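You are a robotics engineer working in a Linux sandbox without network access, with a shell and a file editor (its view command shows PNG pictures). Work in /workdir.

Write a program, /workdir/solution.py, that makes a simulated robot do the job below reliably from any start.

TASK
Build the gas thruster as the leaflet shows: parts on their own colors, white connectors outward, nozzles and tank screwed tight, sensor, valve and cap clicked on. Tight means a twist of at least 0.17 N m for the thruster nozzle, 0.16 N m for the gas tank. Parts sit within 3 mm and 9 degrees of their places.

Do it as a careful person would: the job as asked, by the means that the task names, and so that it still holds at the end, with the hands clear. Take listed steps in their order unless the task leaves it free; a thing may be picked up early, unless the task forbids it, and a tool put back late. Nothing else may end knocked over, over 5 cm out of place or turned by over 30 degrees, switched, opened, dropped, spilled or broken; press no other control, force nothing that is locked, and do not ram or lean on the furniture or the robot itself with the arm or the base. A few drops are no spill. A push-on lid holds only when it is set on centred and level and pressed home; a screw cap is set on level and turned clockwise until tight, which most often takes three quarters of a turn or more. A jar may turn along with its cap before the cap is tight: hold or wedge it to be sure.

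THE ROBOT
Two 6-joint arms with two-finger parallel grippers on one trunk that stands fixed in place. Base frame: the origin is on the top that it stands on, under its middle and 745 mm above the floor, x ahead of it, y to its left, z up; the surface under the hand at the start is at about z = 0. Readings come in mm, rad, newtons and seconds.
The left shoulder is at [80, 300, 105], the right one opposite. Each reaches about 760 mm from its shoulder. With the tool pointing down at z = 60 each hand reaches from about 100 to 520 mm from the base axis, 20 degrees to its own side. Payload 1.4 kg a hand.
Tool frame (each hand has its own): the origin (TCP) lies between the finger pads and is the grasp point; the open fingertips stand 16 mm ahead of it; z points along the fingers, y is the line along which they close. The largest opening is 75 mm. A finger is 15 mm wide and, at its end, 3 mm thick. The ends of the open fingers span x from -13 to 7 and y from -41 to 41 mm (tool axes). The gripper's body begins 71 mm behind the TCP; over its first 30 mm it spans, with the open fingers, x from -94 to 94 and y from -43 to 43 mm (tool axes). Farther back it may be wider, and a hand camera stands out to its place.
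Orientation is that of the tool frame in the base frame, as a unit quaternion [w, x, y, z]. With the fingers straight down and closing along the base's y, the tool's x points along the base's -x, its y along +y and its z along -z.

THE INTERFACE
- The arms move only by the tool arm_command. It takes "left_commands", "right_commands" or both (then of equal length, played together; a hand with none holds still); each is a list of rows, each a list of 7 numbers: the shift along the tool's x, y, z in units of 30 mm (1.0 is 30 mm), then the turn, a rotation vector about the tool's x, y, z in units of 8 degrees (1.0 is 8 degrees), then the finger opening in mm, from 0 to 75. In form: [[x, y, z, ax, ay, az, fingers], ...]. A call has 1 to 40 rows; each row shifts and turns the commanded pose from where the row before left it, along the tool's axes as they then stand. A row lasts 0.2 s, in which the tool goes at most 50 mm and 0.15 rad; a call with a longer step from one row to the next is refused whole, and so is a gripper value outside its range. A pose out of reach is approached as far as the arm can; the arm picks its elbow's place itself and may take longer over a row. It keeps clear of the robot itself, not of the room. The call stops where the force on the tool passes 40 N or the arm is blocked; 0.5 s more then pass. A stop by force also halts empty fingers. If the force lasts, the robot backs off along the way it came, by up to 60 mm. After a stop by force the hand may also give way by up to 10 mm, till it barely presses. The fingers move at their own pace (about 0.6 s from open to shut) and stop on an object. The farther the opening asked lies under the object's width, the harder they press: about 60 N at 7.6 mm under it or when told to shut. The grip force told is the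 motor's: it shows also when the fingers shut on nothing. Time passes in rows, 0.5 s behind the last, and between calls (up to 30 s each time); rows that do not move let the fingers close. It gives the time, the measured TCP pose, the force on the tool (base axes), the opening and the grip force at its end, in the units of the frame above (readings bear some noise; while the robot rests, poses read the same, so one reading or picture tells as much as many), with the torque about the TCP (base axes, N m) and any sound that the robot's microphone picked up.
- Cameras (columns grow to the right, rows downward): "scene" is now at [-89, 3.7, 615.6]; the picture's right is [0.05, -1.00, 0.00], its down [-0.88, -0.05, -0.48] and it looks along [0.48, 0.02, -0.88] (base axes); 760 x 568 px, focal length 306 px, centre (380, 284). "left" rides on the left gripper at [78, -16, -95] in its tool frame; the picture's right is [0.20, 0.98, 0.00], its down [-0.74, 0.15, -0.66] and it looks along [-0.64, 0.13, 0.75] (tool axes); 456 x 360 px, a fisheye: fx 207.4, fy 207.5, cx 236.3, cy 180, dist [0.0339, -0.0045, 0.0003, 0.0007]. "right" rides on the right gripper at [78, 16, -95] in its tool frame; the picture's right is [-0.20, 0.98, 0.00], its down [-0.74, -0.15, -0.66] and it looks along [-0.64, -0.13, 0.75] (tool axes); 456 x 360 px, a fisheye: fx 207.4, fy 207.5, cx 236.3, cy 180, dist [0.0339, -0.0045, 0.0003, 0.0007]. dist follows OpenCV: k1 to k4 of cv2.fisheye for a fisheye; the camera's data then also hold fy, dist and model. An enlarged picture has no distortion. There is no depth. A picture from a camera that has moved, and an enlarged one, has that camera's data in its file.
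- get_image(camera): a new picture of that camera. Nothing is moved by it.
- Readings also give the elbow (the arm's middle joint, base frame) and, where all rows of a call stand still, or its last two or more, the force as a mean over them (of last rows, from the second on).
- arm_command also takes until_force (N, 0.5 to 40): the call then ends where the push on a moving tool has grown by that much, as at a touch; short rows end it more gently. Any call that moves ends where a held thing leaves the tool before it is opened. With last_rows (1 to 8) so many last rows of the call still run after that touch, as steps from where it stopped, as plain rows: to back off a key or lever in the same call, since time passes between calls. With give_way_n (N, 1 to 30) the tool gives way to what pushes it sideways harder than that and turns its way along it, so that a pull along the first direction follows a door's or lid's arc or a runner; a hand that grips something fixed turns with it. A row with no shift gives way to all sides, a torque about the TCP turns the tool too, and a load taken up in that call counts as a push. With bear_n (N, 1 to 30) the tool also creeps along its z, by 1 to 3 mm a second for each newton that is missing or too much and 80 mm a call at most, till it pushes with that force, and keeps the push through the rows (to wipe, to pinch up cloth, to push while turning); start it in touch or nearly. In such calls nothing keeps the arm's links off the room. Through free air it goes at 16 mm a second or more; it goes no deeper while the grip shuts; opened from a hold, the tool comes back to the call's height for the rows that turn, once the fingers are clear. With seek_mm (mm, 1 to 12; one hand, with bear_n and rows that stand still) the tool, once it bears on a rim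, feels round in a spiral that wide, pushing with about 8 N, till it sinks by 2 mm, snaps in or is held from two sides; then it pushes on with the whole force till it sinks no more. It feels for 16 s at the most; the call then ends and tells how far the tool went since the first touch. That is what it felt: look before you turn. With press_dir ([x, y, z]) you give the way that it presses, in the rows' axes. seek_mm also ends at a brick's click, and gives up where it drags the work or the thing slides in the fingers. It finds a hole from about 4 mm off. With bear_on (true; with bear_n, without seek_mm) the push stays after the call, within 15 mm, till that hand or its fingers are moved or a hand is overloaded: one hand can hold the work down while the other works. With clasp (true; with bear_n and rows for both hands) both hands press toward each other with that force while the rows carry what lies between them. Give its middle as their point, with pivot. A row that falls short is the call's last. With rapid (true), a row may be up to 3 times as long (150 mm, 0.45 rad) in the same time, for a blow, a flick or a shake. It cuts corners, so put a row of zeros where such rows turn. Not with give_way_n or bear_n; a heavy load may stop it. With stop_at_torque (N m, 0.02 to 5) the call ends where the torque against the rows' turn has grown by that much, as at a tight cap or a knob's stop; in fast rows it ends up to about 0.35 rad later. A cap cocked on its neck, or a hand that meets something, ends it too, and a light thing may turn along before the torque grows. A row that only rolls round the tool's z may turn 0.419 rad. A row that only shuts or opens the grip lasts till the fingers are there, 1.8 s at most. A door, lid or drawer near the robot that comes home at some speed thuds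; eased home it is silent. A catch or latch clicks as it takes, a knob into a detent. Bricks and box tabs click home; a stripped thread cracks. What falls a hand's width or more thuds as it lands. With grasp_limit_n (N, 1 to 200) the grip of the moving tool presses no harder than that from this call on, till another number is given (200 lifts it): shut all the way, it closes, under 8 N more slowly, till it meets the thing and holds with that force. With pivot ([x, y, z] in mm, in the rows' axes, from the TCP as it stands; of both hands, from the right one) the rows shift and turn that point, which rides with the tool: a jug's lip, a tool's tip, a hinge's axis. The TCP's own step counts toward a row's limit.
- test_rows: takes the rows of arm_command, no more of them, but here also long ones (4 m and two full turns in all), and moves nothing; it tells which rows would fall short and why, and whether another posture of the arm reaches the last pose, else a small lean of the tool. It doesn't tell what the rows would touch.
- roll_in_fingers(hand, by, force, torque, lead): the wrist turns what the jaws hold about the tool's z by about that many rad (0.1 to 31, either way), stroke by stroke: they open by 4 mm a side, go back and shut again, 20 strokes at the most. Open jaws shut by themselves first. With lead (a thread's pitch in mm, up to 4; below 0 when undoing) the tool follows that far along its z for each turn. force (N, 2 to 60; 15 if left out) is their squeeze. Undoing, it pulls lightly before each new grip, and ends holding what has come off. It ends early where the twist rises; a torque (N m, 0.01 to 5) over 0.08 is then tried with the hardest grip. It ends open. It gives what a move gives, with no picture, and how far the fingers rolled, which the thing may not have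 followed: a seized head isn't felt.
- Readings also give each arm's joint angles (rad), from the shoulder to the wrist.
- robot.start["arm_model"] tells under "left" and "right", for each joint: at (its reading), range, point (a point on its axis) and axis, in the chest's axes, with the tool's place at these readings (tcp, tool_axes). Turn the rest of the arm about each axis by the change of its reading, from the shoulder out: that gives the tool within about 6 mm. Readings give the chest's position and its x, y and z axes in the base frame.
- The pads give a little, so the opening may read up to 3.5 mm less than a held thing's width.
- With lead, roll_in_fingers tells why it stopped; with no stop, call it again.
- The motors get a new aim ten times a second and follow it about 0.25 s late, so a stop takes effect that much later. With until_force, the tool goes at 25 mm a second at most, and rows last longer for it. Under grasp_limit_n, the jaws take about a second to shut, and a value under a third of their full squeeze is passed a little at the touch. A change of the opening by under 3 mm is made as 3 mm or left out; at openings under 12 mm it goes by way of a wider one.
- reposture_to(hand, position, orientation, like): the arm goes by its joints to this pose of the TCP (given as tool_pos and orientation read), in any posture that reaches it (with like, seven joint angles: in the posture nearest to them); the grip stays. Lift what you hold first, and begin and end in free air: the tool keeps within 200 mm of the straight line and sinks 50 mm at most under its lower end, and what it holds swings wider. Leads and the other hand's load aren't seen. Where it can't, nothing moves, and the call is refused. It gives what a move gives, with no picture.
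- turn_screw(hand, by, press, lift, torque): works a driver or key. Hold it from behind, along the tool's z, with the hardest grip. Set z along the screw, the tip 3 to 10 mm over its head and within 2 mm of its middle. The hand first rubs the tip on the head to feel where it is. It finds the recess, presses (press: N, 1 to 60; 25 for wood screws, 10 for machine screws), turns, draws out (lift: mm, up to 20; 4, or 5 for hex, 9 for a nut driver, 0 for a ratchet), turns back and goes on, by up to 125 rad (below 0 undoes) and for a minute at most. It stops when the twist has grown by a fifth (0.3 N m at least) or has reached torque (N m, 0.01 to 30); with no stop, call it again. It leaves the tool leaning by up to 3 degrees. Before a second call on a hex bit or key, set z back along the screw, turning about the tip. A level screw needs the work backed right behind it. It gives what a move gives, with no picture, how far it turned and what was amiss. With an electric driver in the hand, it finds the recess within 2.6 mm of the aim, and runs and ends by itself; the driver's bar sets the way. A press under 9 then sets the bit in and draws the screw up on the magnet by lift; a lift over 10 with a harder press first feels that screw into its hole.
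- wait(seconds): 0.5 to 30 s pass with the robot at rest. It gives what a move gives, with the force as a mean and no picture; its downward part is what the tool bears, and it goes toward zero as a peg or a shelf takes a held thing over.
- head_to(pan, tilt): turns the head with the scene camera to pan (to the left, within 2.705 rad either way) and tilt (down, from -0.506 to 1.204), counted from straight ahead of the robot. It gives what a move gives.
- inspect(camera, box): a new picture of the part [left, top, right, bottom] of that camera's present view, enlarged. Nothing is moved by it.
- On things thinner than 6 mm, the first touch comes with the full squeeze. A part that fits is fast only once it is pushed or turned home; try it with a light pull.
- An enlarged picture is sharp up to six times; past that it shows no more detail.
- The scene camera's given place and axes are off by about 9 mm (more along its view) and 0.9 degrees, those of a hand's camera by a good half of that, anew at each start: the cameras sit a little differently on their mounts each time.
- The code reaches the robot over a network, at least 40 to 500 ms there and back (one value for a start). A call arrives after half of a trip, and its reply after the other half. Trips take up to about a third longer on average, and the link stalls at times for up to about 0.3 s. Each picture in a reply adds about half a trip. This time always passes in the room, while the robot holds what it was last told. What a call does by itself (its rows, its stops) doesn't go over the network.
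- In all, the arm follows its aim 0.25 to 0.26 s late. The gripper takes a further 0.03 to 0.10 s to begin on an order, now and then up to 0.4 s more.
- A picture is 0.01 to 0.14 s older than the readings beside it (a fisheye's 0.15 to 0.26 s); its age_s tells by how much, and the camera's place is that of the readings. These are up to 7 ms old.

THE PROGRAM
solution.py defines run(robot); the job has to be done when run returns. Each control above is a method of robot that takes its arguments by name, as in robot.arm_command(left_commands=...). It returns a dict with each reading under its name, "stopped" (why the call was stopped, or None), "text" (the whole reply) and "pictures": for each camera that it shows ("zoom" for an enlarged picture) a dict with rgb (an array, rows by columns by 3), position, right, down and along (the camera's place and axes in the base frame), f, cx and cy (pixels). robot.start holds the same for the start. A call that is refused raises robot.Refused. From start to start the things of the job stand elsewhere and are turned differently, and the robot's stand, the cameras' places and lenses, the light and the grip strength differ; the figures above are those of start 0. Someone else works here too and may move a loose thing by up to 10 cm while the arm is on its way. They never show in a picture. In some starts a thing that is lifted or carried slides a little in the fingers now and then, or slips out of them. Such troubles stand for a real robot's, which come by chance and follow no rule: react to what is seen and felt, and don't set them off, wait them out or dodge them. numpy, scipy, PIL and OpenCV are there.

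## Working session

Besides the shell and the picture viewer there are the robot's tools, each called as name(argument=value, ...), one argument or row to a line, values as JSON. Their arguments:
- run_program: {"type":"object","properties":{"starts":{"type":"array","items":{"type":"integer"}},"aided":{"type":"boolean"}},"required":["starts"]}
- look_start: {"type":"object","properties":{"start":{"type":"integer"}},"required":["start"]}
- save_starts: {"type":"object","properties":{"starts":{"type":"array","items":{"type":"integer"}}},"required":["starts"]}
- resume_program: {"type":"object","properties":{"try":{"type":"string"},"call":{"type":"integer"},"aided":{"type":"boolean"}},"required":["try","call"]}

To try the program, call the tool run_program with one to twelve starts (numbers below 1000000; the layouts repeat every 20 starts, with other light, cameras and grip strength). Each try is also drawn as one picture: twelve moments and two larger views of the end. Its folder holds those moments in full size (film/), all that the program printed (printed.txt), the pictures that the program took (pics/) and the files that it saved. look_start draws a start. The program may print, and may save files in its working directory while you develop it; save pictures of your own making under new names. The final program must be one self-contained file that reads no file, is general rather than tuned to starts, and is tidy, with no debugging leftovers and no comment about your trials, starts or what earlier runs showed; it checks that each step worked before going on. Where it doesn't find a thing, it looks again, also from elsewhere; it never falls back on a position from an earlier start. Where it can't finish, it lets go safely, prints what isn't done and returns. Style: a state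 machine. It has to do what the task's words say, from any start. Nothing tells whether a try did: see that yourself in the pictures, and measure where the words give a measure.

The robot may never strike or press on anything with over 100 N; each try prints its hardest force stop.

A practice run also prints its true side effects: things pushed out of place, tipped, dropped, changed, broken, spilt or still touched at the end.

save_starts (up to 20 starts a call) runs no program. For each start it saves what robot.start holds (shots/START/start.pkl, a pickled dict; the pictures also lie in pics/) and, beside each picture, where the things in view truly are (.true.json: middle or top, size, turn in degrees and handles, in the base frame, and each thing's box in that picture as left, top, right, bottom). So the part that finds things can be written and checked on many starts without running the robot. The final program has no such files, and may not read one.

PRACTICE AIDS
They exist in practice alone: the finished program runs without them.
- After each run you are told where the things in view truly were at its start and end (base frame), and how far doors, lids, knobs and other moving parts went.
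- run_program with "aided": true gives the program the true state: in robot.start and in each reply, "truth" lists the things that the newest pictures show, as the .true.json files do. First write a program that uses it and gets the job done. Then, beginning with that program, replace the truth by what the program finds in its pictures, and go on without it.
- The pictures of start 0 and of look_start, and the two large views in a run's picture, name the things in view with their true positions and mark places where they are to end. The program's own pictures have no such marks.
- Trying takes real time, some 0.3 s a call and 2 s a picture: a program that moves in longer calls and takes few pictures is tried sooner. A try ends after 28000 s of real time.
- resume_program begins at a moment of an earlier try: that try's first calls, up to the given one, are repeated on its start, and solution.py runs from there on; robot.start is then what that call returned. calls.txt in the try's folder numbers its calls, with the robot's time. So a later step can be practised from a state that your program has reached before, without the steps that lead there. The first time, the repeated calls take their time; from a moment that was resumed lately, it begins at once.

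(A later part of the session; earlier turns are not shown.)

```bash
cd /workdir; cat src/50_robot.py
```

```text
# ---------------------------------------------------------------- the robot

DEAD_BAND = np.array([2.0, 3.5, 3.0, 3.0, 3.5, 3.5]) / 1000  # rad by which a joint trails its aim
STIFFNESS = np.array([80.0, 80.0, 80.0, 10.0, 10.0, 10.0])  # N m per rad that it lags
CORRECTION = np.array([0.7, 0.7, 0.7, 0.4, 0.4, 0.4])  # the share of an error that a nudge takes back
READING_NOISE, JOINT_NOISE = spread(0.1, 0.06), 0.0005


class Trouble(Exception):
    """A step did not go as it should."""


class Blocked(Trouble):
    """An arm did not get to where it was sent."""


class Lost(Trouble):
    """A thing is not where it was believed to be."""

    def __init__(self, thing, how="is not where it was"):
        super().__init__(f"the {thing.kind.name} {how}")
        self.thing = thing


class Rig:
    """The robot's calls, its newest readings and what is believed of its errors."""

    def __init__(self, robot):
        self.robot, self.readings, self.belief = robot, robot.start, Belief()
        self.snaps = 0  # how many have been heard
        self.head = Head(self)
        self.arms = [Arm(self, "left"), Arm(self, "right")]

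    def call(self, name, **arguments):
        try:
            reply = getattr(self.robot, name)(**arguments)
        except self.robot.Refused as refusal:
            raise Trouble(f"{name} was refused: {refusal}") from refusal
        if "left_tool_pos" in reply:
            self.readings = reply
        self.snaps += "snap" in str(reply.get("heard"))
        return reply


class Camera:
    """A camera whose true place follows from the told one and from its errors in the belief."""

    def __init__(self, rig, name):
        self.rig, self.name = rig, name
        data = rig.robot.start["pictures"][name]
        self.lens, self.limits = Lens(data), np.array(data["rgb"].shape[1::-1])

    @property
    def errors(self):
        return self.rig.belief[self]

    def develop(self, data):
        picture = Picture(data)
        picture.camera, picture.locate = self, self.locator(picture.frame)
        picture.frame = picture.locate(self.errors)
        return picture

    def whole(self):
        return self.develop(self.rig.call("get_image", camera=self.name)["pictures"][self.name])

    def zoom(self, pixel, half):
        """An enlarged picture round a pixel; half is half its height in pixels of the plain view."""
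        limits = self.limits
        half = np.minimum(max(half, np.max(limits / self.aspect) / 12) * self.aspect, limits / 2)
        pixel = np.clip(pixel, half, limits - half)
        corners = [int(round(value)) for value in (*(pixel - half), *(pixel + half))]
        return self.develop(self.rig.call("inspect", camera=self.name, box=corners)["pictures"]["zoom"])

    def look(self, point, radius):
        """An enlarged picture of a ball in the room."""
        local = carry(inverse(self.view), point)
        rim = local + radius * np.array([heading(angle) for angle in np.arange(8) * math.tau / 8])
        pixels = self.lens.project(rim)
        return self.zoom(self.lens.project(local), np.max(np.ptp(pixels, axis=0) / self.aspect) / 2)


class Head(Camera):
    aspect = np.array([4 / 3, 1])

    def __init__(self, rig):
        super().__init__(rig, "scene")
        self.told = camera_frame(rig.robot.start["pictures"]["scene"])
        rig.belief.reset(self, np.zeros(6), spread((6, 6, 10), 0.8))

    @property
    def view(self):
        return self.locator(self.told)(self.errors)

    def turn(self, pan, tilt):
        if abs(self.rig.readings["head pan, tilt"][0] - pan) > 0.05:
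            self.rig.call("head_to", pan=float(pan), tilt=float(tilt))
            self.whole()

    def locator(self, told):
        self.told = told
        return lambda errors: told @ nudged(np.eye(4), errors)


class Arm(Camera):
    """One arm with its hand and camera. Joints are as they are read; poses are the true ones."""
    aspect = np.ones(2)

    def __init__(self, rig, name):
        super().__init__(rig, name)
        self.chain = Chain(rig.robot.start, name)
        self.mount = inverse(self.told_tool) @ camera_frame(rig.robot.start["pictures"][name])
        rig.belief.reset(self, ARM_ERRORS, ARM_DEVIATION)
        self.aim, self.aim_known, self.calibrated = self.joints, False, False
        self.opening, self.load, self.grip = 75.0, None, None  # grip: the load's pose in the tool

    def reading(self, name):
        return self.rig.readings[f"{self.name}_{name}"]

    @property
    def told_tool(self):
        w, x, y, z = self.reading("orientation")
        return pose(self.reading("tool_pos"), Rotation.from_quat([x, y, z, w]).as_matrix())

    @property
    def joints(self):
        return self.refined(self.told_tool)

    def refined(self, told_tool):
        """The joint readings, made finer with a told pose of the tool."""
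        rough = np.array(self.reading("joint angles"))[JOINTS]
        tool, points, axes = self.chain.forward(rough)
        gains = np.hstack([np.cross(axes, tool[:3, 3] - points), axes]) / READING_NOISE
        error = difference(told_tool, tool) / READING_NOISE
        return rough + np.linalg.solve(gains @ gains.T + np.eye(6) / JOINT_NOISE ** 2, gains @ error)

    @property
    def tool(self):
        return self.forward(self.joints)[0]

    @property
    def view(self):
        return self.tool @ self.true_mount(self.errors)

    def true_mount(self, errors):
        return self.mount @ nudged(np.eye(4), errors[MOUNT])

    def foot_error(self, errors):
        return nudged(pose(self.chain.foot), errors[FOOT]) @ pose(-self.chain.foot)

    def locator(self, told):
        joints = self.refined(told @ inverse(self.mount))
        return lambda errors: self.forward(joints, errors)[0] @ self.true_mount(errors)

    def forward(self, joints, errors=None):
        """The tool's true pose and the joints' true points."""
        errors = self.errors if errors is None else errors
        tools, points, _ = self.chain.forward(joints + errors[OFFSETS] + errors[SAG] * self.chain.loads(joints))
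        foot = self.foot_error(errors)
        return foot @ tools, carry(foot, points)

    def solve(self, targets):
        """Joints that put the tool truly at these poses, and their room (below 0: out of reach)."""
        errors = self.errors
        joints, miss = self.chain.solve(inverse(self.foot_error(errors)) @ np.asarray(targets))
        joints = joints - errors[OFFSETS]
        joints = joints - errors[SAG] * self.chain.loads(joints)
        return joints, np.where(miss < 0.5, self.chain.room(joints), -1.0)

    def blockers(self):
        """The parts of the hand that may hide things from a camera."""
        tool, gap = self.tool, self.reading("finger_gap")
        return [(BODY_SHAPE, tool)] + [(shape, tool @ pose((0, side * gap / 2, 0)))
                                       for side, shape in FINGER_SHAPES.items()]

    def take_aim(self):
        """Command the pose that the tool has: the aim is then known, and the hand bears on nothing."""
        joints = self.joints
        try:
            self.rig.call("reposture_to", hand=self.name, position=list(self.reading("tool_pos")),
                          orientation=list(self.reading("orientation")),
                          like=list(self.reading("joint angles")))
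            self.aim, self.aim_known = joints, True
        except Trouble:
            self.aim = self.joints

    def in_rows(self, postures):
        """The postures, with more put in where a step is too long for one row."""
        tools, result = self.chain.forward(postures)[0], [postures[0]]
        for index in range(1, len(postures)):
            twist = difference(tools[index], tools[index - 1])
            count = math.ceil(max(np.linalg.norm(twist[:3]) / 46, np.linalg.norm(twist[3:]) / 0.147, 1e-3))
            result.extend(np.linspace(postures[index - 1], postures[index], count + 1)[1:])
        return np.array(result)

    def follow(self, postures, rest=0):
        """Aim at the postures, one a row, and then rest for some rows; gives the last reply."""
        if not self.aim_known:
            self.take_aim()
        postures = self.in_rows(np.vstack([self.aim, *postures]))
        postures = np.vstack([postures, np.repeat(postures[-1:], rest, 0)])
        tools = self.chain.forward(postures)[0]
        steps = [inverse(before) @ after for before, after in zip(tools, tools[1:])]
        rows = [[*(step[:3, 3] / 30).round(6).tolist(),
                 *(np.degrees(rotation_vector(step[:3, :3])) / 8).round(6).tolist(), float(self.opening)]
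                for step in steps]
        for first in range(0, len(rows), 40):
            reply = self.rig.call("arm_command", **{f"{self.name}_commands": rows[first:first + 40]})
            self.aim = postures[min(first + 40, len(rows))]
            if reply["stopped"]:
                self.aim, self.aim_known = self.joints, False
                break
        if self.load and (self.reading("finger_gap") < 4 or "left the tool" in str(reply["stopped"])):
            raise Lost(self.load, "has left the fingers")
        return reply

    def move(self, postures, rest=0):
        """Follow the postures where nothing should stop the arm."""
        stopped = self.follow(postures, rest)["stopped"]
        if stopped:
            raise Blocked(f"the {self.name} arm stopped: {stopped}")

    def trace(self, tools):
        """Postures that lead the tool through these poses, ahead of the joints' friction."""
        postures, room = self.solve(tools)
        if room.min() < 0:
            raise Trouble(f"the {self.name} arm cannot reach that far")
        before = np.vstack([self.joints, self.joints, postures[:-2]])[:len(postures)]
        return postures + DEAD_BAND * np.clip((postures - before) / 0.003, -1, 1)

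    def slide(self, target, step=8.0, rest=0):
        """Go straight to a pose nearby, by so many mm a row."""
        tool = self.tool
        twist = difference(target, tool)
        count = math.ceil(max(np.linalg.norm(twist[:3]) / step, np.linalg.norm(twist[3:]) / 0.08, 1e-3))
        self.move(self.trace([nudged(tool, twist * (index + 1) / count) for index in range(count)]), rest)

    @property
    def gains(self):
        """The tool's twist per rad of each joint."""
        tool, points, axes = self.chain.forward(self.joints + self.errors[OFFSETS])
        return np.hstack([np.cross(axes, tool[:3, 3] - points), axes]).T

    @property
    def lead(self):
        """The twist from where the tool is to where it is aimed."""
        return self.gains @ (self.aim - self.joints)

    def nudge(self, *twists):
        """Shift the aim by a small twist, or to each of several in turn."""
        self.move([self.aim + np.linalg.solve(self.gains, twist) for twist in twists])

    def settle(self, target, tolerance=0.8, tries=7):
        """Correct until the tool rests within the tolerance of the target, or does not follow."""
        for _ in range(tries):
            if self.distance(target) < tolerance or np.linalg.norm(self.lead[:3]) > 14:
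                break
            self.nudge(CORRECTION * np.clip(difference(target, self.tool), -spread(3, 2), spread(3, 2)))
        if np.linalg.norm(self.lead[:3]) > 14:
            self.take_aim()

    def distance(self, target):
        twist = difference(target, self.tool)
        return max(np.linalg.norm(twist[:3]), 40 * np.linalg.norm(twist[3:]))

    def yielding(self, point, force, torque=0.0):
        """By how much the aim has to lead the joints to push down (N) and turn clockwise (N m) at a point."""
        moment = np.cross(point - self.tool[:3, 3], -force * UP) / 1000 - torque * UP
        torques = self.gains.T @ np.concatenate([-force * UP / 1000, moment])
        return torques * (1 / STIFFNESS + self.errors[SAG])

    def ease_to(self, aim, rest=0):
        """Shift the aim of a blocked arm in small steps; gives the reply."""
        count = math.ceil(np.abs(aim - self.aim).max() / 0.02 + 1e-3)
        return self.follow(np.linspace(self.aim, aim, count + 1)[1:], rest)

    def set_fingers(self, opening):
        self.opening = opening
        self.follow([], rest=2)
```

```bash
cd /workdir; cat src/87_fitting.py src/85_handling.py
```

```text
# ---------------------------------------------------------------- fitting

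CLICK_FORCES = (11, 17, 23, 28, 32)  # N
THREAD = 4 * math.tau  # from the first bite until a nozzle or the tank is tight
FINE_TURN = math.radians(7)
RESISTING, TIGHT = 0.18, 0.31  # N m as it is read, which is with up to 0.11 of the joints' friction


def seated_tool(arm, manifold, seat):
    return manifold @ seat.home @ inverse(arm.grip)


def line_up(world, arm, seat):
    """Hold the load over its seat and look at both; gives the tool's pose with the load at home."""
    for _ in range(3):
        if not check_load(world, arm):
            raise Trouble(f"the {seat.kind.name} does not sit in the fingers as it should")
        target = seated_tool(arm, check(world, arm, world.manifold), seat)
        if arm.distance(shifted(target, seat.entry * UP)) < 6:
            break
        arm.slide(shifted(target, seat.entry * UP), rest=2)
    return target


def wiggle(arm, target, reach):
    """Bear lightly and lead the load to and fro across the target, so that it drops into place."""
    middle = np.array([*-(foot_offset(arm, target) + arm.lead[:3])[:2], -TOUCH - arm.lead[2]])
    corners = [middle, *(middle + reach * heading(reach + 2.42 * index) for index in range(7)), middle]
    points = np.vstack([np.linspace(first, last, 4)[1:] for first, last in zip(corners, corners[1:])])
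    turns = 0.09 * (not arm.load.kind.round) * np.sin(np.linspace(0, 2 * math.tau, len(points)))
    arm.nudge(*[np.array([*point, 0, 0, turn]) for point, turn in zip(points, turns)])


def enter(world, arm, seat):
    """Lower the load onto its stem or stud, or into its bore, as far as it goes freely."""
    target = line_up(world, arm, seat)
    hover = shifted(target, (seat.guide + 3.5) * UP)
    arm.slide(hover, 4.0)
    arm.settle(hover, 0.6, 3)
    height, reach = sink(arm, target, seat.loose - 7, first=8), 7.0
    while height > seat.loose + 2.5:
        if seat.loose and not seat.pitch and reach > 8:
            break
        if reach > 10:
            if height < seat.loose + (4 if seat.kind.round else 8):
                break
            raise Trouble(f"the {seat.kind.name} sticks {height:.0f} mm over its seat")
        wiggle(arm, target, reach)
        if foot_offset(arm, target)[2] < height - 1.3:
            target = shifted(target, foot_offset(arm, target) * (1, 1, 0))
            height, reach = sink(arm, target, seat.loose - 7), 7.0
        else:
            reach += 1.0


def comes_off(arm):
    """Try the load with a light pull; if it follows, it stays lifted."""
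    arm.take_aim()
    tool, joints = arm.tool, arm.joints
    arm.slide(shifted(tool, 6 * UP), 2.0, rest=1)
    if arm.tool[2, 3] > tool[2, 3] + 3:
        return True
    arm.ease_to(joints)
    return False


def click(arm, snaps):
    """Press the load home, harder by degrees, until more snaps than that have been heard; false if not."""
    joints, foot = arm.joints, arm.load.frame[:3, 3]
    for force in CLICK_FORCES:
        if arm.rig.snaps > snaps or arm.ease_to(joints + arm.yielding(foot, force), rest=2)["stopped"]:
            break
    return arm.rig.snaps > snaps


class Stroke:
    """The tool's way clockwise round the axis of the part that it holds."""

    def __init__(self, arm, hold):
        self.arm, self.part, self.length, self.pitch = arm, arm.load, hold.stroke, hold.seat.pitch
        self.axis, self.start = self.part.frame[:3, 3], shifted(arm.tool, -self.drop)
        self.swept = 0.0

    @property
    def drop(self):
        return -self.pitch * min(self.part.screwed, THREAD) / math.tau * UP

    def postures(self, angle, depth=0.0):
        turns = np.linspace(self.swept, angle, math.ceil(abs(angle - self.swept) / 0.14 + 1e-3) + 1)[1:]
        return self.arm.trace([pose(self.axis + self.drop - depth * UP) @ upright(0, 0, 0, -turn)
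                               @ pose(-self.axis) @ self.start for turn in turns])

    def advance(self, step, depth=0.0, force=0.0):
        """Turn the part on, aiming some mm too deep or bearing down with a force; gives the twist."""
        angle = min(self.swept + step, self.length + 0.5 * FINE_TURN)
        postures = self.postures(angle, depth) + self.arm.yielding(self.axis, force)
        if np.abs(postures[0] - self.arm.aim)[:5].max() > 0.04:
            self.arm.ease_to(self.arm.joints + self.arm.yielding(self.axis, force))
        self.arm.move(postures, rest=2 * (force > 0))
        swept = angle + wrap(-yaw_of(self.arm.tool @ inverse(self.start)) - angle)
        self.part.screwed, self.swept = self.part.screwed + swept - self.swept, swept
        return self.arm.reading("wrist_torque")[2]

    def begin_again(self, hold):
        """Open the fingers, turn back and grip anew."""
        let_go(self.arm, hold.opening)
        self.arm.move(self.postures(0.0))
        self.swept = 0.0
        close_on(self.arm, self.part, hold.grasp)


def screw(arm, hold):
    """Turn the load down its thread: by whole strokes at first, then in steps until it holds fast.

    Toward the end the hand bears down, so that the manifold does not turn along."""
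    arm.take_aim()
    part, stroke, firm = arm.load, Stroke(arm, hold), 0
    force = 3.0 if part.kind is TANK else 9.0
    limit = max(part.screwed, THREAD) + 1.5 * math.tau
    while part.screwed < limit:
        left = THREAD - part.screwed
        if stroke.swept > stroke.length - FINE_TURN:
            stroke.begin_again(hold)
        elif part.screwed < 2:
            stroke.advance(stroke.length, depth=7)
            if part.screwed >= 2 and comes_off(arm):
                raise Trouble(f"the thread of the {part.kind.name} does not take")
        elif left > 1.2 * math.tau:
            stroke.advance(stroke.length, depth=2)
        else:
            twist = stroke.advance(0.7 * FINE_TURN if firm else max(left / 5, FINE_TURN), force=force)
            firm = firm + (1 if twist > TIGHT else 0.1) if twist > RESISTING else 0
            if firm >= 2:
                return
    raise Trouble(f"the {part.kind.name} does not come tight")


# ---------------------------------------------------------------- handling

TOUCH = 3.0  # mm by which the aim lies under the tool when it bears lightly on something
INWARD, OUTWARD = 0.6, 1.5  # how far a parked arm may turn; inward, its elbow swings out toward the next bench


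def go(world, arm, posture):
    """Take the arm to a posture by a clear way."""
    for _ in range(2):
        arm.move(plan_path(world, arm, posture), rest=2)
        arm.aim_known = False
        if np.abs(arm.joints - posture).max() < 0.06:
            return
        if np.linalg.norm(arm.reading("wrist_force")) > 6:
            break
    raise Blocked(f"the {arm.name} arm fell short")


def travel(world, arm, tool):
    """Take the tool to a pose; if there is no clear way, the other arm first turns aside."""
    joints, room = arm.solve([tool])
    if room[0] < 0:
        raise Trouble(f"the {arm.name} arm cannot reach that far")
    for swing in (OUTWARD / 2, OUTWARD):
        with contextlib.suppress(Trouble):
            plan_path(world, arm, joints[0])
            break
        park(world, next(other for other in world.rig.arms if other is not arm), swing)
    go(world, arm, joints[0])


def park(world, arm, swing=None):
    """Fold the arm up over its foot, turned outward by swing or about as it stands, if there is room."""
    outward = np.sign(arm.chain.foot[1]) * arm.chain.axes[0, 2]
    swing = np.clip(outward * arm.joints[0], 0, OUTWARD) if swing is None else swing
    swings = np.maximum(swing + np.linspace(-1, 1, 11), -INWARD)
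    postures = PARKED + np.outer(outward * swings, np.eye(6)[0])
    room = gaps(arm, postures, arm.opening, world.obstacles(arm), load_balls(arm), 20)[:, 2:].min(1)
    posture = postures[np.argmax(room - 10 * np.abs(swings - swing))]
    if np.abs(arm.joints - posture).max() > 0.06:
        go(world, arm, posture)


def vantages(world, thorough):
    """Bring the cameras to one viewpoint after another; yields the camera that is to look."""
    rig = world.rig
    yield rig.head
    pan, tilt = rig.robot.start["head pan, tilt"]
    near = rig.arms[int((world.manifold.centre[1] if world.manifold else pan) < 0)]
    views = [(0.0, 0.0, 0), (OUTWARD, 0.0, 0), (-INWARD, -INWARD, 0), (0.7, 0.4, 0)]
    for own, other, turn in views + thorough * [(0.0, 0.0, 0.7), (0.0, 0.0, -0.7), (0.3, -0.3, 0)]:
        for arm in rig.arms:
            with contextlib.suppress(Trouble):
                park(world, arm, own if arm is near else other)
        rig.head.turn(pan + turn, tilt)
        yield rig.head
        yield from (arm for arm in rig.arms if thorough and arm.calibrated and not turn)


def calibrate(world, arm):
    """Learn an arm's errors from looks at the manifold."""
    failures = 0
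    for index, posture in enumerate(viewpoints(world, arm, 8)):
        try:
            go(world, arm, posture)
            check(world, arm, world.manifold, *((40, 4) if failures == index else (20, 2)))
        except Trouble as trouble:
            failures += 1
            if failures > 3 or isinstance(trouble, Blocked) and failures > 1:
                raise Lost(world.manifold, f"is not seen well by the {arm.name} hand") from trouble
    arm.calibrated = True


def seat_views(world, arm):
    """Yields where the hand is, and then at other viewpoints of the manifold."""
    yield
    for posture in viewpoints(world, arm, 4):
        go(world, arm, posture)
        yield


def close_on(arm, part, grasp):
    """Shut the fingers on a part; they square it and centre it between them."""
    arm.set_fingers(0)
    if not grasp.width - 5 < arm.reading("finger_gap") < grasp.width + 2:
        raise Lost(part, "did not come between the fingers")
    grip = inverse(arm.tool) @ part.frame @ pose(grasp.point)
    closing = grip[:3, :3] @ heading(math.radians(grasp.spin + 90))
    grip = nudged(grip, np.array([0, -grip[1, 3], 0, *np.cross(closing, (0, 1, 0))]))
    arm.load, arm.grip = part, grip @ pose(-grasp.point)


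def reach_for(world, part, hold):
    """Bring the fingers to a part, as it is seen from close by."""
    arm = hold.arm
    arm.opening = hold.opening
    travel(world, arm, shifted(hold.tool, hold.way))
    check(world, arm, world.manifold if hold.seat else part)
    if not hold.seat and np.linalg.norm(difference(part.frame, hold.place)[3:]) > 0.4:
        raise Trouble(f"the {part.kind.name} lies another way than it seemed")
    tool = part.frame @ hold.grasp.frame
    if arm.distance(shifted(tool, hold.way)) > 3:
        arm.slide(shifted(tool, hold.way))
    arm.slide(shifted(tool, 0.3 * hold.way))
    arm.slide(tool, 4.0)
    arm.settle(tool)
    if arm.distance(tool) > 4:
        raise Lost(part, "or something by it is in the way of the fingers")


def drag(arm, shift, way):
    """Bear lightly on what is under the fingertips, draw it over the table and leave it."""
    down = -DRAG_DEPTH * UP
    path = np.vstack([np.linspace(0, down, 5)[1:], np.linspace(down, down + shift, 20),
                      np.linspace(down + shift, shift + way, 8)])
    arm.move(arm.trace([shifted(arm.tool, point) for point in path]), rest=2)


def lift(world, arm, way):
    """Raise the load from the table: straight up, or the way that the hand came if that is clearer."""
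    tool, obstacles = arm.tool, world.obstacles(arm)

    def clearance(shift):
        joints, room = arm.solve([shifted(tool, part * shift) for part in (0.3, 0.6, 1)])
        return gaps(arm, joints, arm.reading("finger_gap"), obstacles, load_balls(arm), 12)[:, 1:].min() \
            if room.min() > 0.04 else -np.inf

    way = max(50 * UP, 30 * UP + way / 2, way, key=clearance)
    arm.slide(shifted(tool, 8 * UP), 4.0)
    arm.slide(shifted(tool, way), 10.0, rest=2)


def let_go(arm, opening):
    """Stop bearing on the load and open the fingers."""
    arm.take_aim()
    arm.load = None
    arm.set_fingers(opening)


def withdraw(arm):
    """Draw the hand back from whatever is near its fingers, as far as the arm can."""
    tool = arm.tool
    for way in (-50 * tool[:3, 2] + 15 * UP, -30 * tool[:3, 2]):
        if tool[2, 3] < 150 and arm.solve([shifted(tool, way)])[1][0] > 0.02:
            return arm.slide(shifted(tool, way))


def foot_offset(arm, target):
    """Where the load's foot is, from where it would be with the tool at the target."""
    return ((arm.tool - target) @ arm.grip)[:3, 3]


def sink(arm, target, bottom, first=11):
    """Lower the load straight down until it rests, or to bottom; gives its height over the target."""
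    for step in itertools.chain([first], itertools.repeat(11, 8)):
        aimed = foot_offset(arm, target)[2] + arm.lead[2]
        drop = min(step, aimed - bottom)
        if drop < 0.5:
            break
        arm.nudge(*[np.array([0, 0, -part, 0, 0, 0]) for part in np.linspace(0, drop, math.ceil(drop / 3) + 1)[1:]])
        if arm.lead[2] < -TOUCH:
            break
    return foot_offset(arm, target)[2]


def set_down(world, hold):
    """Stand or lay the load on the table at a hold's place."""
    arm, part = hold.arm, hold.arm.load
    lowest = carry(hold.tool @ arm.grip, part_balls(part.kind)[:, :3])[:, 2].min() - 2
    tool = shifted(hold.tool, -lowest * UP)
    travel(world, arm, shifted(tool, hold.way))
    arm.slide(shifted(tool, 5 * UP), 6.0)
    if sink(arm, tool, -9) > 5 and arm.reading("wrist_force")[2] < -arm.lead[2] / 4:
        raise Blocked(f"the {part.kind.name} does not come down to the table")
    shift = (arm.tool @ arm.grip - hold.place)[:3, 3] * (1, 1, 0)
    let_go(arm, hold.opening)
    part.put(shifted(hold.place, shift), 3.0)
    arm.slide(shifted(arm.tool, hold.way), rest=2)
    check(world, arm, part)
```

```bash
cd /workdir; cat src/90_job.py src/65_sighting.py
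```

```text
# ---------------------------------------------------------------- the job

PATIENCE = 16  # troubles in a row after which the job is given up
SEARCHES = 4  # for the same missing part
SURE = 0.58  # the merit from which a part counts as found beyond doubt


class Job:
    """The state machine. Each state is a method that does one thing and returns the next state."""

    def __init__(self, robot):
        self.world = World(Rig(robot))
        self.steps = leaflet_steps()  # the seats that are still to be done
        self.leg = None
        self.begun = None  # a part that is on its seat but not yet found to be home, with that seat
        self.fastened = False  # whether that part has been clicked on or tightened
        self.snaps, self.regrips = 0, 0  # the snaps heard before it came there, and the times it was gripped since
        self.manifold_lost, self.searches = True, 0
        self.trouble, self.troubles = None, 0

    def run(self):
        state = self.find_kit
        while state:
            try:
                state = state()
            except (Trouble, ValueError, IndexError) as trouble:  # the last two: nothing was left to choose from
                print(f"Trouble: {trouble}.")
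                self.trouble, self.troubles = trouble, self.troubles + 1
                state = self.recover if self.troubles < PATIENCE else self.give_up

    @property
    def arm(self):
        return self.leg.take.arm

    def find_kit(self):
        """Find the leaflet, which stands in the arms' way, and the manifold."""
        world = self.world
        for camera in vantages(world, thorough=True):
            if camera is world.rig.head and (world.leaflet or find_leaflet(world)) and find_manifold(world):
                self.manifold_lost = False
                return self.take_stock if world.parts else self.search
        raise Trouble("the manifold is not found" if world.leaflet else "the leaflet is not found")

    def search(self):
        """Look over the table for the parts that are lacking, more thoroughly each time."""
        world, thorough, first = self.world, self.searches > 0, not self.world.parts
        self.searches += 1
        focus = world.misses[-1] if world.misses else world.manifold.centre
        unseen = within_range(world, CELLS)
        if thorough:
            world.tumbled |= world.lacking(SURE)
            world.misses.clear()
        for camera in vantages(world, thorough):
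            if thorough:
                examine(world, camera.look(world.manifold.centre, 120))
            for _ in sweep(world, camera, unseen.copy() if thorough else unseen, focus):
                if not first and not world.lacking(SURE):
                    break
            if not world.lacking(SURE):
                break
        return self.take_stock

    def take_stock(self):
        """Get the hands clear and turn to what is needed next."""
        world = self.world
        for arm in world.rig.arms:
            park(world, arm)
        if self.manifold_lost:
            return self.find_kit
        if self.leg and self.arm.load:
            return self.put_back
        self.leg = None
        if not self.steps:
            return self.finish
        return self.search if world.lacking() and self.searches < 2 else self.choose

    def choose(self):
        world = self.world
        seats = [seat for seat in self.steps[0] if any(part.kind is seat.kind for part in world.loose_parts)]
        if not seats and not self.begun:
            return self.search_with_hands if self.searches < SEARCHES else self.give_up
        self.leg = plan_regrip(world, *self.begun) if self.begun else plan_leg(world, seats)
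        return self.fetch if self.arm.calibrated else self.learn_arm

    def learn_arm(self):
        calibrate(self.world, self.arm)
        return self.take_stock

    def search_with_hands(self):
        for arm in self.world.rig.arms:
            if not arm.calibrated and np.linalg.norm(self.world.manifold.centre - arm.chain.foot) < 600:
                calibrate(self.world, arm)
                park(self.world, arm)
        return self.search

    def fetch(self):
        leg, arm = self.leg, self.arm
        reach_for(self.world, leg.part, leg.take)
        if isinstance(leg.take.grasp, Touch):
            return self.draw_clear
        close_on(arm, leg.part, leg.take.grasp)
        leg.part.merit = 1.0
        if self.begun:
            self.regrips += 1
            return self.lift_off if comes_off(arm) else self.fasten
        lift(self.world, arm, leg.take.way)
        if not check_load(self.world, arm):
            set_down(self.world, leg.take)
            raise Trouble(f"the {leg.part.kind.name} did not sit well in the fingers")
        return self.carry if leg.leave.seat else self.set_aside

    def draw_clear(self):
        """Draw a part that cannot be gripped where it lies to a better place, and have it found anew."""
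        leg = self.leg
        drag(self.arm, (leg.leave.place - leg.take.place)[:3, 3], leg.take.way)
        leg.part.put(leg.leave.place, 20.0)
        raise Lost(leg.part, "had to be drawn over the table")

    def set_aside(self):
        self.leg.adopt(self.leg.leave)
        set_down(self.world, self.leg.leave)
        return self.take_stock

    def carry(self):
        seat = self.leg.leave.seat
        self.leg.adopt(self.leg.leave)
        travel(self.world, self.arm, shifted(seated_tool(self.arm, self.world.manifold.frame, seat), seat.entry * UP))
        return self.insert

    def insert(self):
        seat, part = self.leg.leave.seat, self.leg.part
        self.leg.tries, self.snaps, self.regrips = self.leg.tries + 1, self.world.rig.snaps, 0
        enter(self.world, self.arm, seat)
        part.seat, part.screwed = shifted(seat.home, seat.loose * UP), 0.0
        self.begun, self.fastened = (part, seat), False
        return self.fasten

    def fasten(self):
        """Screw the part tight or click it on. Without a snap, it must have held against several pulls."""
        part, seat = self.begun
        if seat.pitch:
            screw(self.arm, self.leg.leave)
        elif seat.loose and not click(self.arm, self.snaps) and (self.regrips < 3 or comes_off(self.arm)):
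            raise Trouble(f"the {part.kind.name} does not click")
        part.seat, self.fastened = seat.home, True
        let_go(self.arm, self.leg.leave.opening)
        self.arm.slide(shifted(self.arm.tool, self.leg.leave.way), rest=2)
        return self.verify

    def verify(self):
        """See whether the part is home, from further viewpoints if it doesn't seem so."""
        (part, seat), sightings = self.begun, 0
        for _ in seat_views(self.world, self.arm):
            seen = check_seat(self.world, self.arm, part, seat)
            if seen is None:
                continue
            part.seat, sightings, off = seen, sightings + 1, difference(seen, seat.home)
            if self.fastened and np.linalg.norm(off[:3]) < 2.2 and np.linalg.norm(off[3:]) < math.radians(7):
                return self.tick_off
            if not self.fastened:
                return self.take_stock
            if sightings == 2:
                break
        self.fastened = False
        if sightings:
            raise Trouble(f"the {part.kind.name} is not home")
        self.begun = None
        raise Lost(part, "is not on its seat")

    def tick_off(self):
        self.steps[0].remove(self.begun[1])
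        self.steps = [step for step in self.steps if step]
        self.begun, self.troubles = None, 0
        return self.take_stock

    def lift_off(self):
        """Take the load up from its seat, to try anew."""
        seat, part = self.leg.leave.seat, self.leg.part
        part.seat, self.begun = None, None
        target = seated_tool(self.arm, self.world.manifold.frame, seat)
        rise = max(seat.entry - foot_offset(self.arm, target)[2], 0)
        self.arm.slide(shifted(self.arm.tool, rise * UP), 4.0, rest=2)
        self.world.manifold.loosen(4)
        if self.manifold_lost:
            return self.take_stock
        askew = not part.kind.round and abs(difference(self.arm.tool, target)[5]) > 0.6
        return self.put_back if askew or self.leg.tries >= 3 else self.insert

    def put_back(self):
        """Choose where to set the load down on the table, to take it anew."""
        self.world.snags.append(self.leg.leave.tool)
        self.leg.tries, self.leg.leave = 0, plan_stop(self.world, self.leg)
        return self.set_aside

    def recover(self):
        """After a trouble: strike out what is no longer known, see what the hand holds, and get it clear."""
        world, leg, lost = self.world, self.leg, getattr(self.trouble, "thing", None)
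        self.manifold_lost |= lost is world.manifold or isinstance(self.trouble, Blocked)
        if lost in world.parts and not self.begun:
            world.forget(lost)
            self.searches = 0
        if leg is None:
            return self.take_stock
        arm = self.arm
        arm.take_aim()
        if lost is leg.part:
            arm.load = None
        if arm.load and self.begun and not comes_off(arm):
            let_go(arm, leg.leave.opening)
        if arm.load and (leg.tries or self.begun):
            return self.lift_off
        if not arm.load:
            world.snags.append(leg.leave.tool if self.begun else leg.take.tool)
            arm.set_fingers(min(max(leg.take.opening, arm.reading("finger_gap") + 6), 75))
        withdraw(arm)
        return self.verify if self.begun and not self.manifold_lost else self.take_stock

    def finish(self):
        print("The thruster is built.")

    def give_up(self):
        """Let go safely, get the hands clear and tell what is left."""
        for arm in self.world.rig.arms:
            if arm.load and not self.begun:
                with contextlib.suppress(Trouble):
                    self.put_back()
                    self.set_aside()
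            with contextlib.suppress(Trouble):
                let_go(arm, max(arm.opening, min(arm.reading("finger_gap") + 12, 75)))
                withdraw(arm)
                park(self.world, arm)
        print("Not done:", ", ".join(seat.kind.name for step in self.steps for seat in step))


def run(robot):
    Job(robot).run()
# ---------------------------------------------------------------- sighting known things

WINDOWS = (14, 10, 7, 5, 3, 3)  # pixels within which edges are sought, round by round


def sight(world, picture, thing, radius, tilt=1.0):
    """Fit a thing within radius of where it is believed to be; None if it isn't there."""
    shape = world.assembly() if thing is world.manifold else thing.kind.shape
    blockers, frame, best = world.blockers_of(picture.camera, thing), thing.frame, None
    for turn in (0, 0.06, -0.06, 0.15, -0.15, 0.28, -0.28) if thing.turns else (0,):
        start, _ = search(picture, shape, nudged(frame, np.array([0, 0, 0, 0, 0, turn])), radius, blockers, 3.0)
        deviation = spread((radius, radius, 1 + 3 * tilt), (tilt, tilt, 5 if thing.turns else 0.01))
        found = fit(picture, shape, start, deviation, blockers, WINDOWS)
        best = found if best is None or found.count > best.count else best
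        if best.support > 0.72:
            break
    if thing is not world.manifold and best.support > 0.35:
        change, best = tell_apart(picture, thing.kind, best, blockers, thing.kind in world.tumbled, bias=5)
        if change is not None:
            thing.put(frame @ change, 10.0)
    return best if best.support > 0.5 and best.count >= 25 else None


def tell_apart(picture, kind, found, blockers, tumbled, bias=0.0):
    """Try the other ways to lie that look much the same; gives the change to the best one, and its fit."""
    if not tumbled:
        turns = [] if kind.round else [rotation((0, 0, quarter * math.pi / 2)) for quarter in (1, 2, 3)]
    elif kind.round:
        turns = [] if kind in (FILTER, TANK, COLLAR) else [rotation((math.pi, 0, 0))]
    else:
        turns = Rotation.create_group("O").as_matrix()

    def rate(one):
        return one.evidence * math.sqrt(painted(picture, kind, one.frame, blockers) + 0.01)

    middle, best = pose(kind.height / 2 * UP), (rate(found) + bias, None, found)
    for change in (middle @ pose(matrix=turn) @ inverse(middle) for turn in turns):
        if kind.round or (found.frame @ change)[2, 0] > -0.7:
            other = fit(picture, kind.shape, found.frame @ change, spread(2, 1), blockers, WINDOWS[2:])
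            best = max(best, (rate(other), change, other), key=lambda one: one[0])
    return best[1:]


def patch_in_view(picture, kind, frame, blockers=()):
    """The points of a part's tinted surface that a picture should show."""
    points = carry(frame, kind.patch)
    hidden = [shape.hides(place, picture.eye, points, -1.0) for shape, place in [(kind.shape, frame), *blockers]]
    return points[~np.any(hidden, 0)]


def painted(picture, kind, frame, blockers):
    """The share of a part's tinted surface that has its tint in a picture."""
    pixels = picture.project(patch_in_view(picture, kind, frame, blockers))
    return picture.sample(pixels, np.float32(picture.mask(kind.tint))).mean() if len(pixels) else 0.0


def check(world, arm, thing, radius=None, tilt=0.5):
    """Look at a thing with a hand's camera; gives its pose as seen from there."""
    radius = radius or thing.doubt
    picture = arm.look(thing.centre, min(0.75 * thing.kind.size, 105) + radius)
    found = sight(world, picture, thing, radius, tilt)
    frame = found and world.observe(picture, thing, found)
    if frame is None:
        raise Lost(thing)
    return frame


def check_load(world, arm):
    """Measure how the load sits in the fingers, unless most of it is hidden; false if it sits badly."""
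    part, tool = arm.load, arm.tool
    picture = arm.look(part.centre, 0.7 * part.kind.size + 5)
    picture.frame = arm.true_mount(arm.errors)
    blockers = [(shape, inverse(tool) @ frame) for shape, frame in world.blockers_of(arm, part)]
    centre = pose((0, 0, part.kind.height / 2))
    shape, prior = Group([(part.kind.shape, inverse(centre))]), arm.grip @ centre
    if len(picture.trace(shape, prior, blockers)[0]) < 24:
        return True
    deviation, best, rating = spread((1.5, 0.7, 2), (1, 4, 1.5)), None, -np.inf
    for aside, slide, pitch in itertools.product((0, -3, 3), (0, 1.5, 3, 5, 8), (0, -0.07, 0.07)):
        if aside and best.support > 0.65:
            break
        start = nudged(prior, np.array([*(aside, 0, 0) - slide * tool[2, :3], 0, pitch, 0]))
        found = fit(picture, shape, start, deviation, blockers, WINDOWS[1:], prior)
        value = found.support - 0.02 * np.linalg.norm(difference(found.frame, prior) / deviation)
        best, rating = (found, value) if value > rating else (best, rating)
    if best.support < 0.45:
        return False
    arm.grip = best.frame @ inverse(centre)
    return True


def check_seat(world, arm, part, seat):
    """Measure how a part sits on its seat; gives its pose on the manifold, or None if it isn't seen there."""
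    world.manifold.loosen(4)
    manifold = check(world, arm, world.manifold)
    picture = arm.look(part.centre, 0.75 * part.kind.size + 6)
    home, blockers = manifold @ seat.home, world.blockers_of(arm, part)
    deviation = spread((0.6, 0.6, 4), (2, 2, 5 if part.turns else 0.01))
    fits = [fit(picture, part.kind.shape, shifted(home, height * UP), deviation, blockers, WINDOWS)
            for height in {0, 2, 4, 6, 9, round(part.seat[2, 3] - seat.home[2, 3]), seat.guide}]
    found = max(fits, key=lambda one: one.support * min(one.count, 60))
    return inverse(manifold) @ found.frame if found.support > 0.45 and found.count >= 20 else None
```

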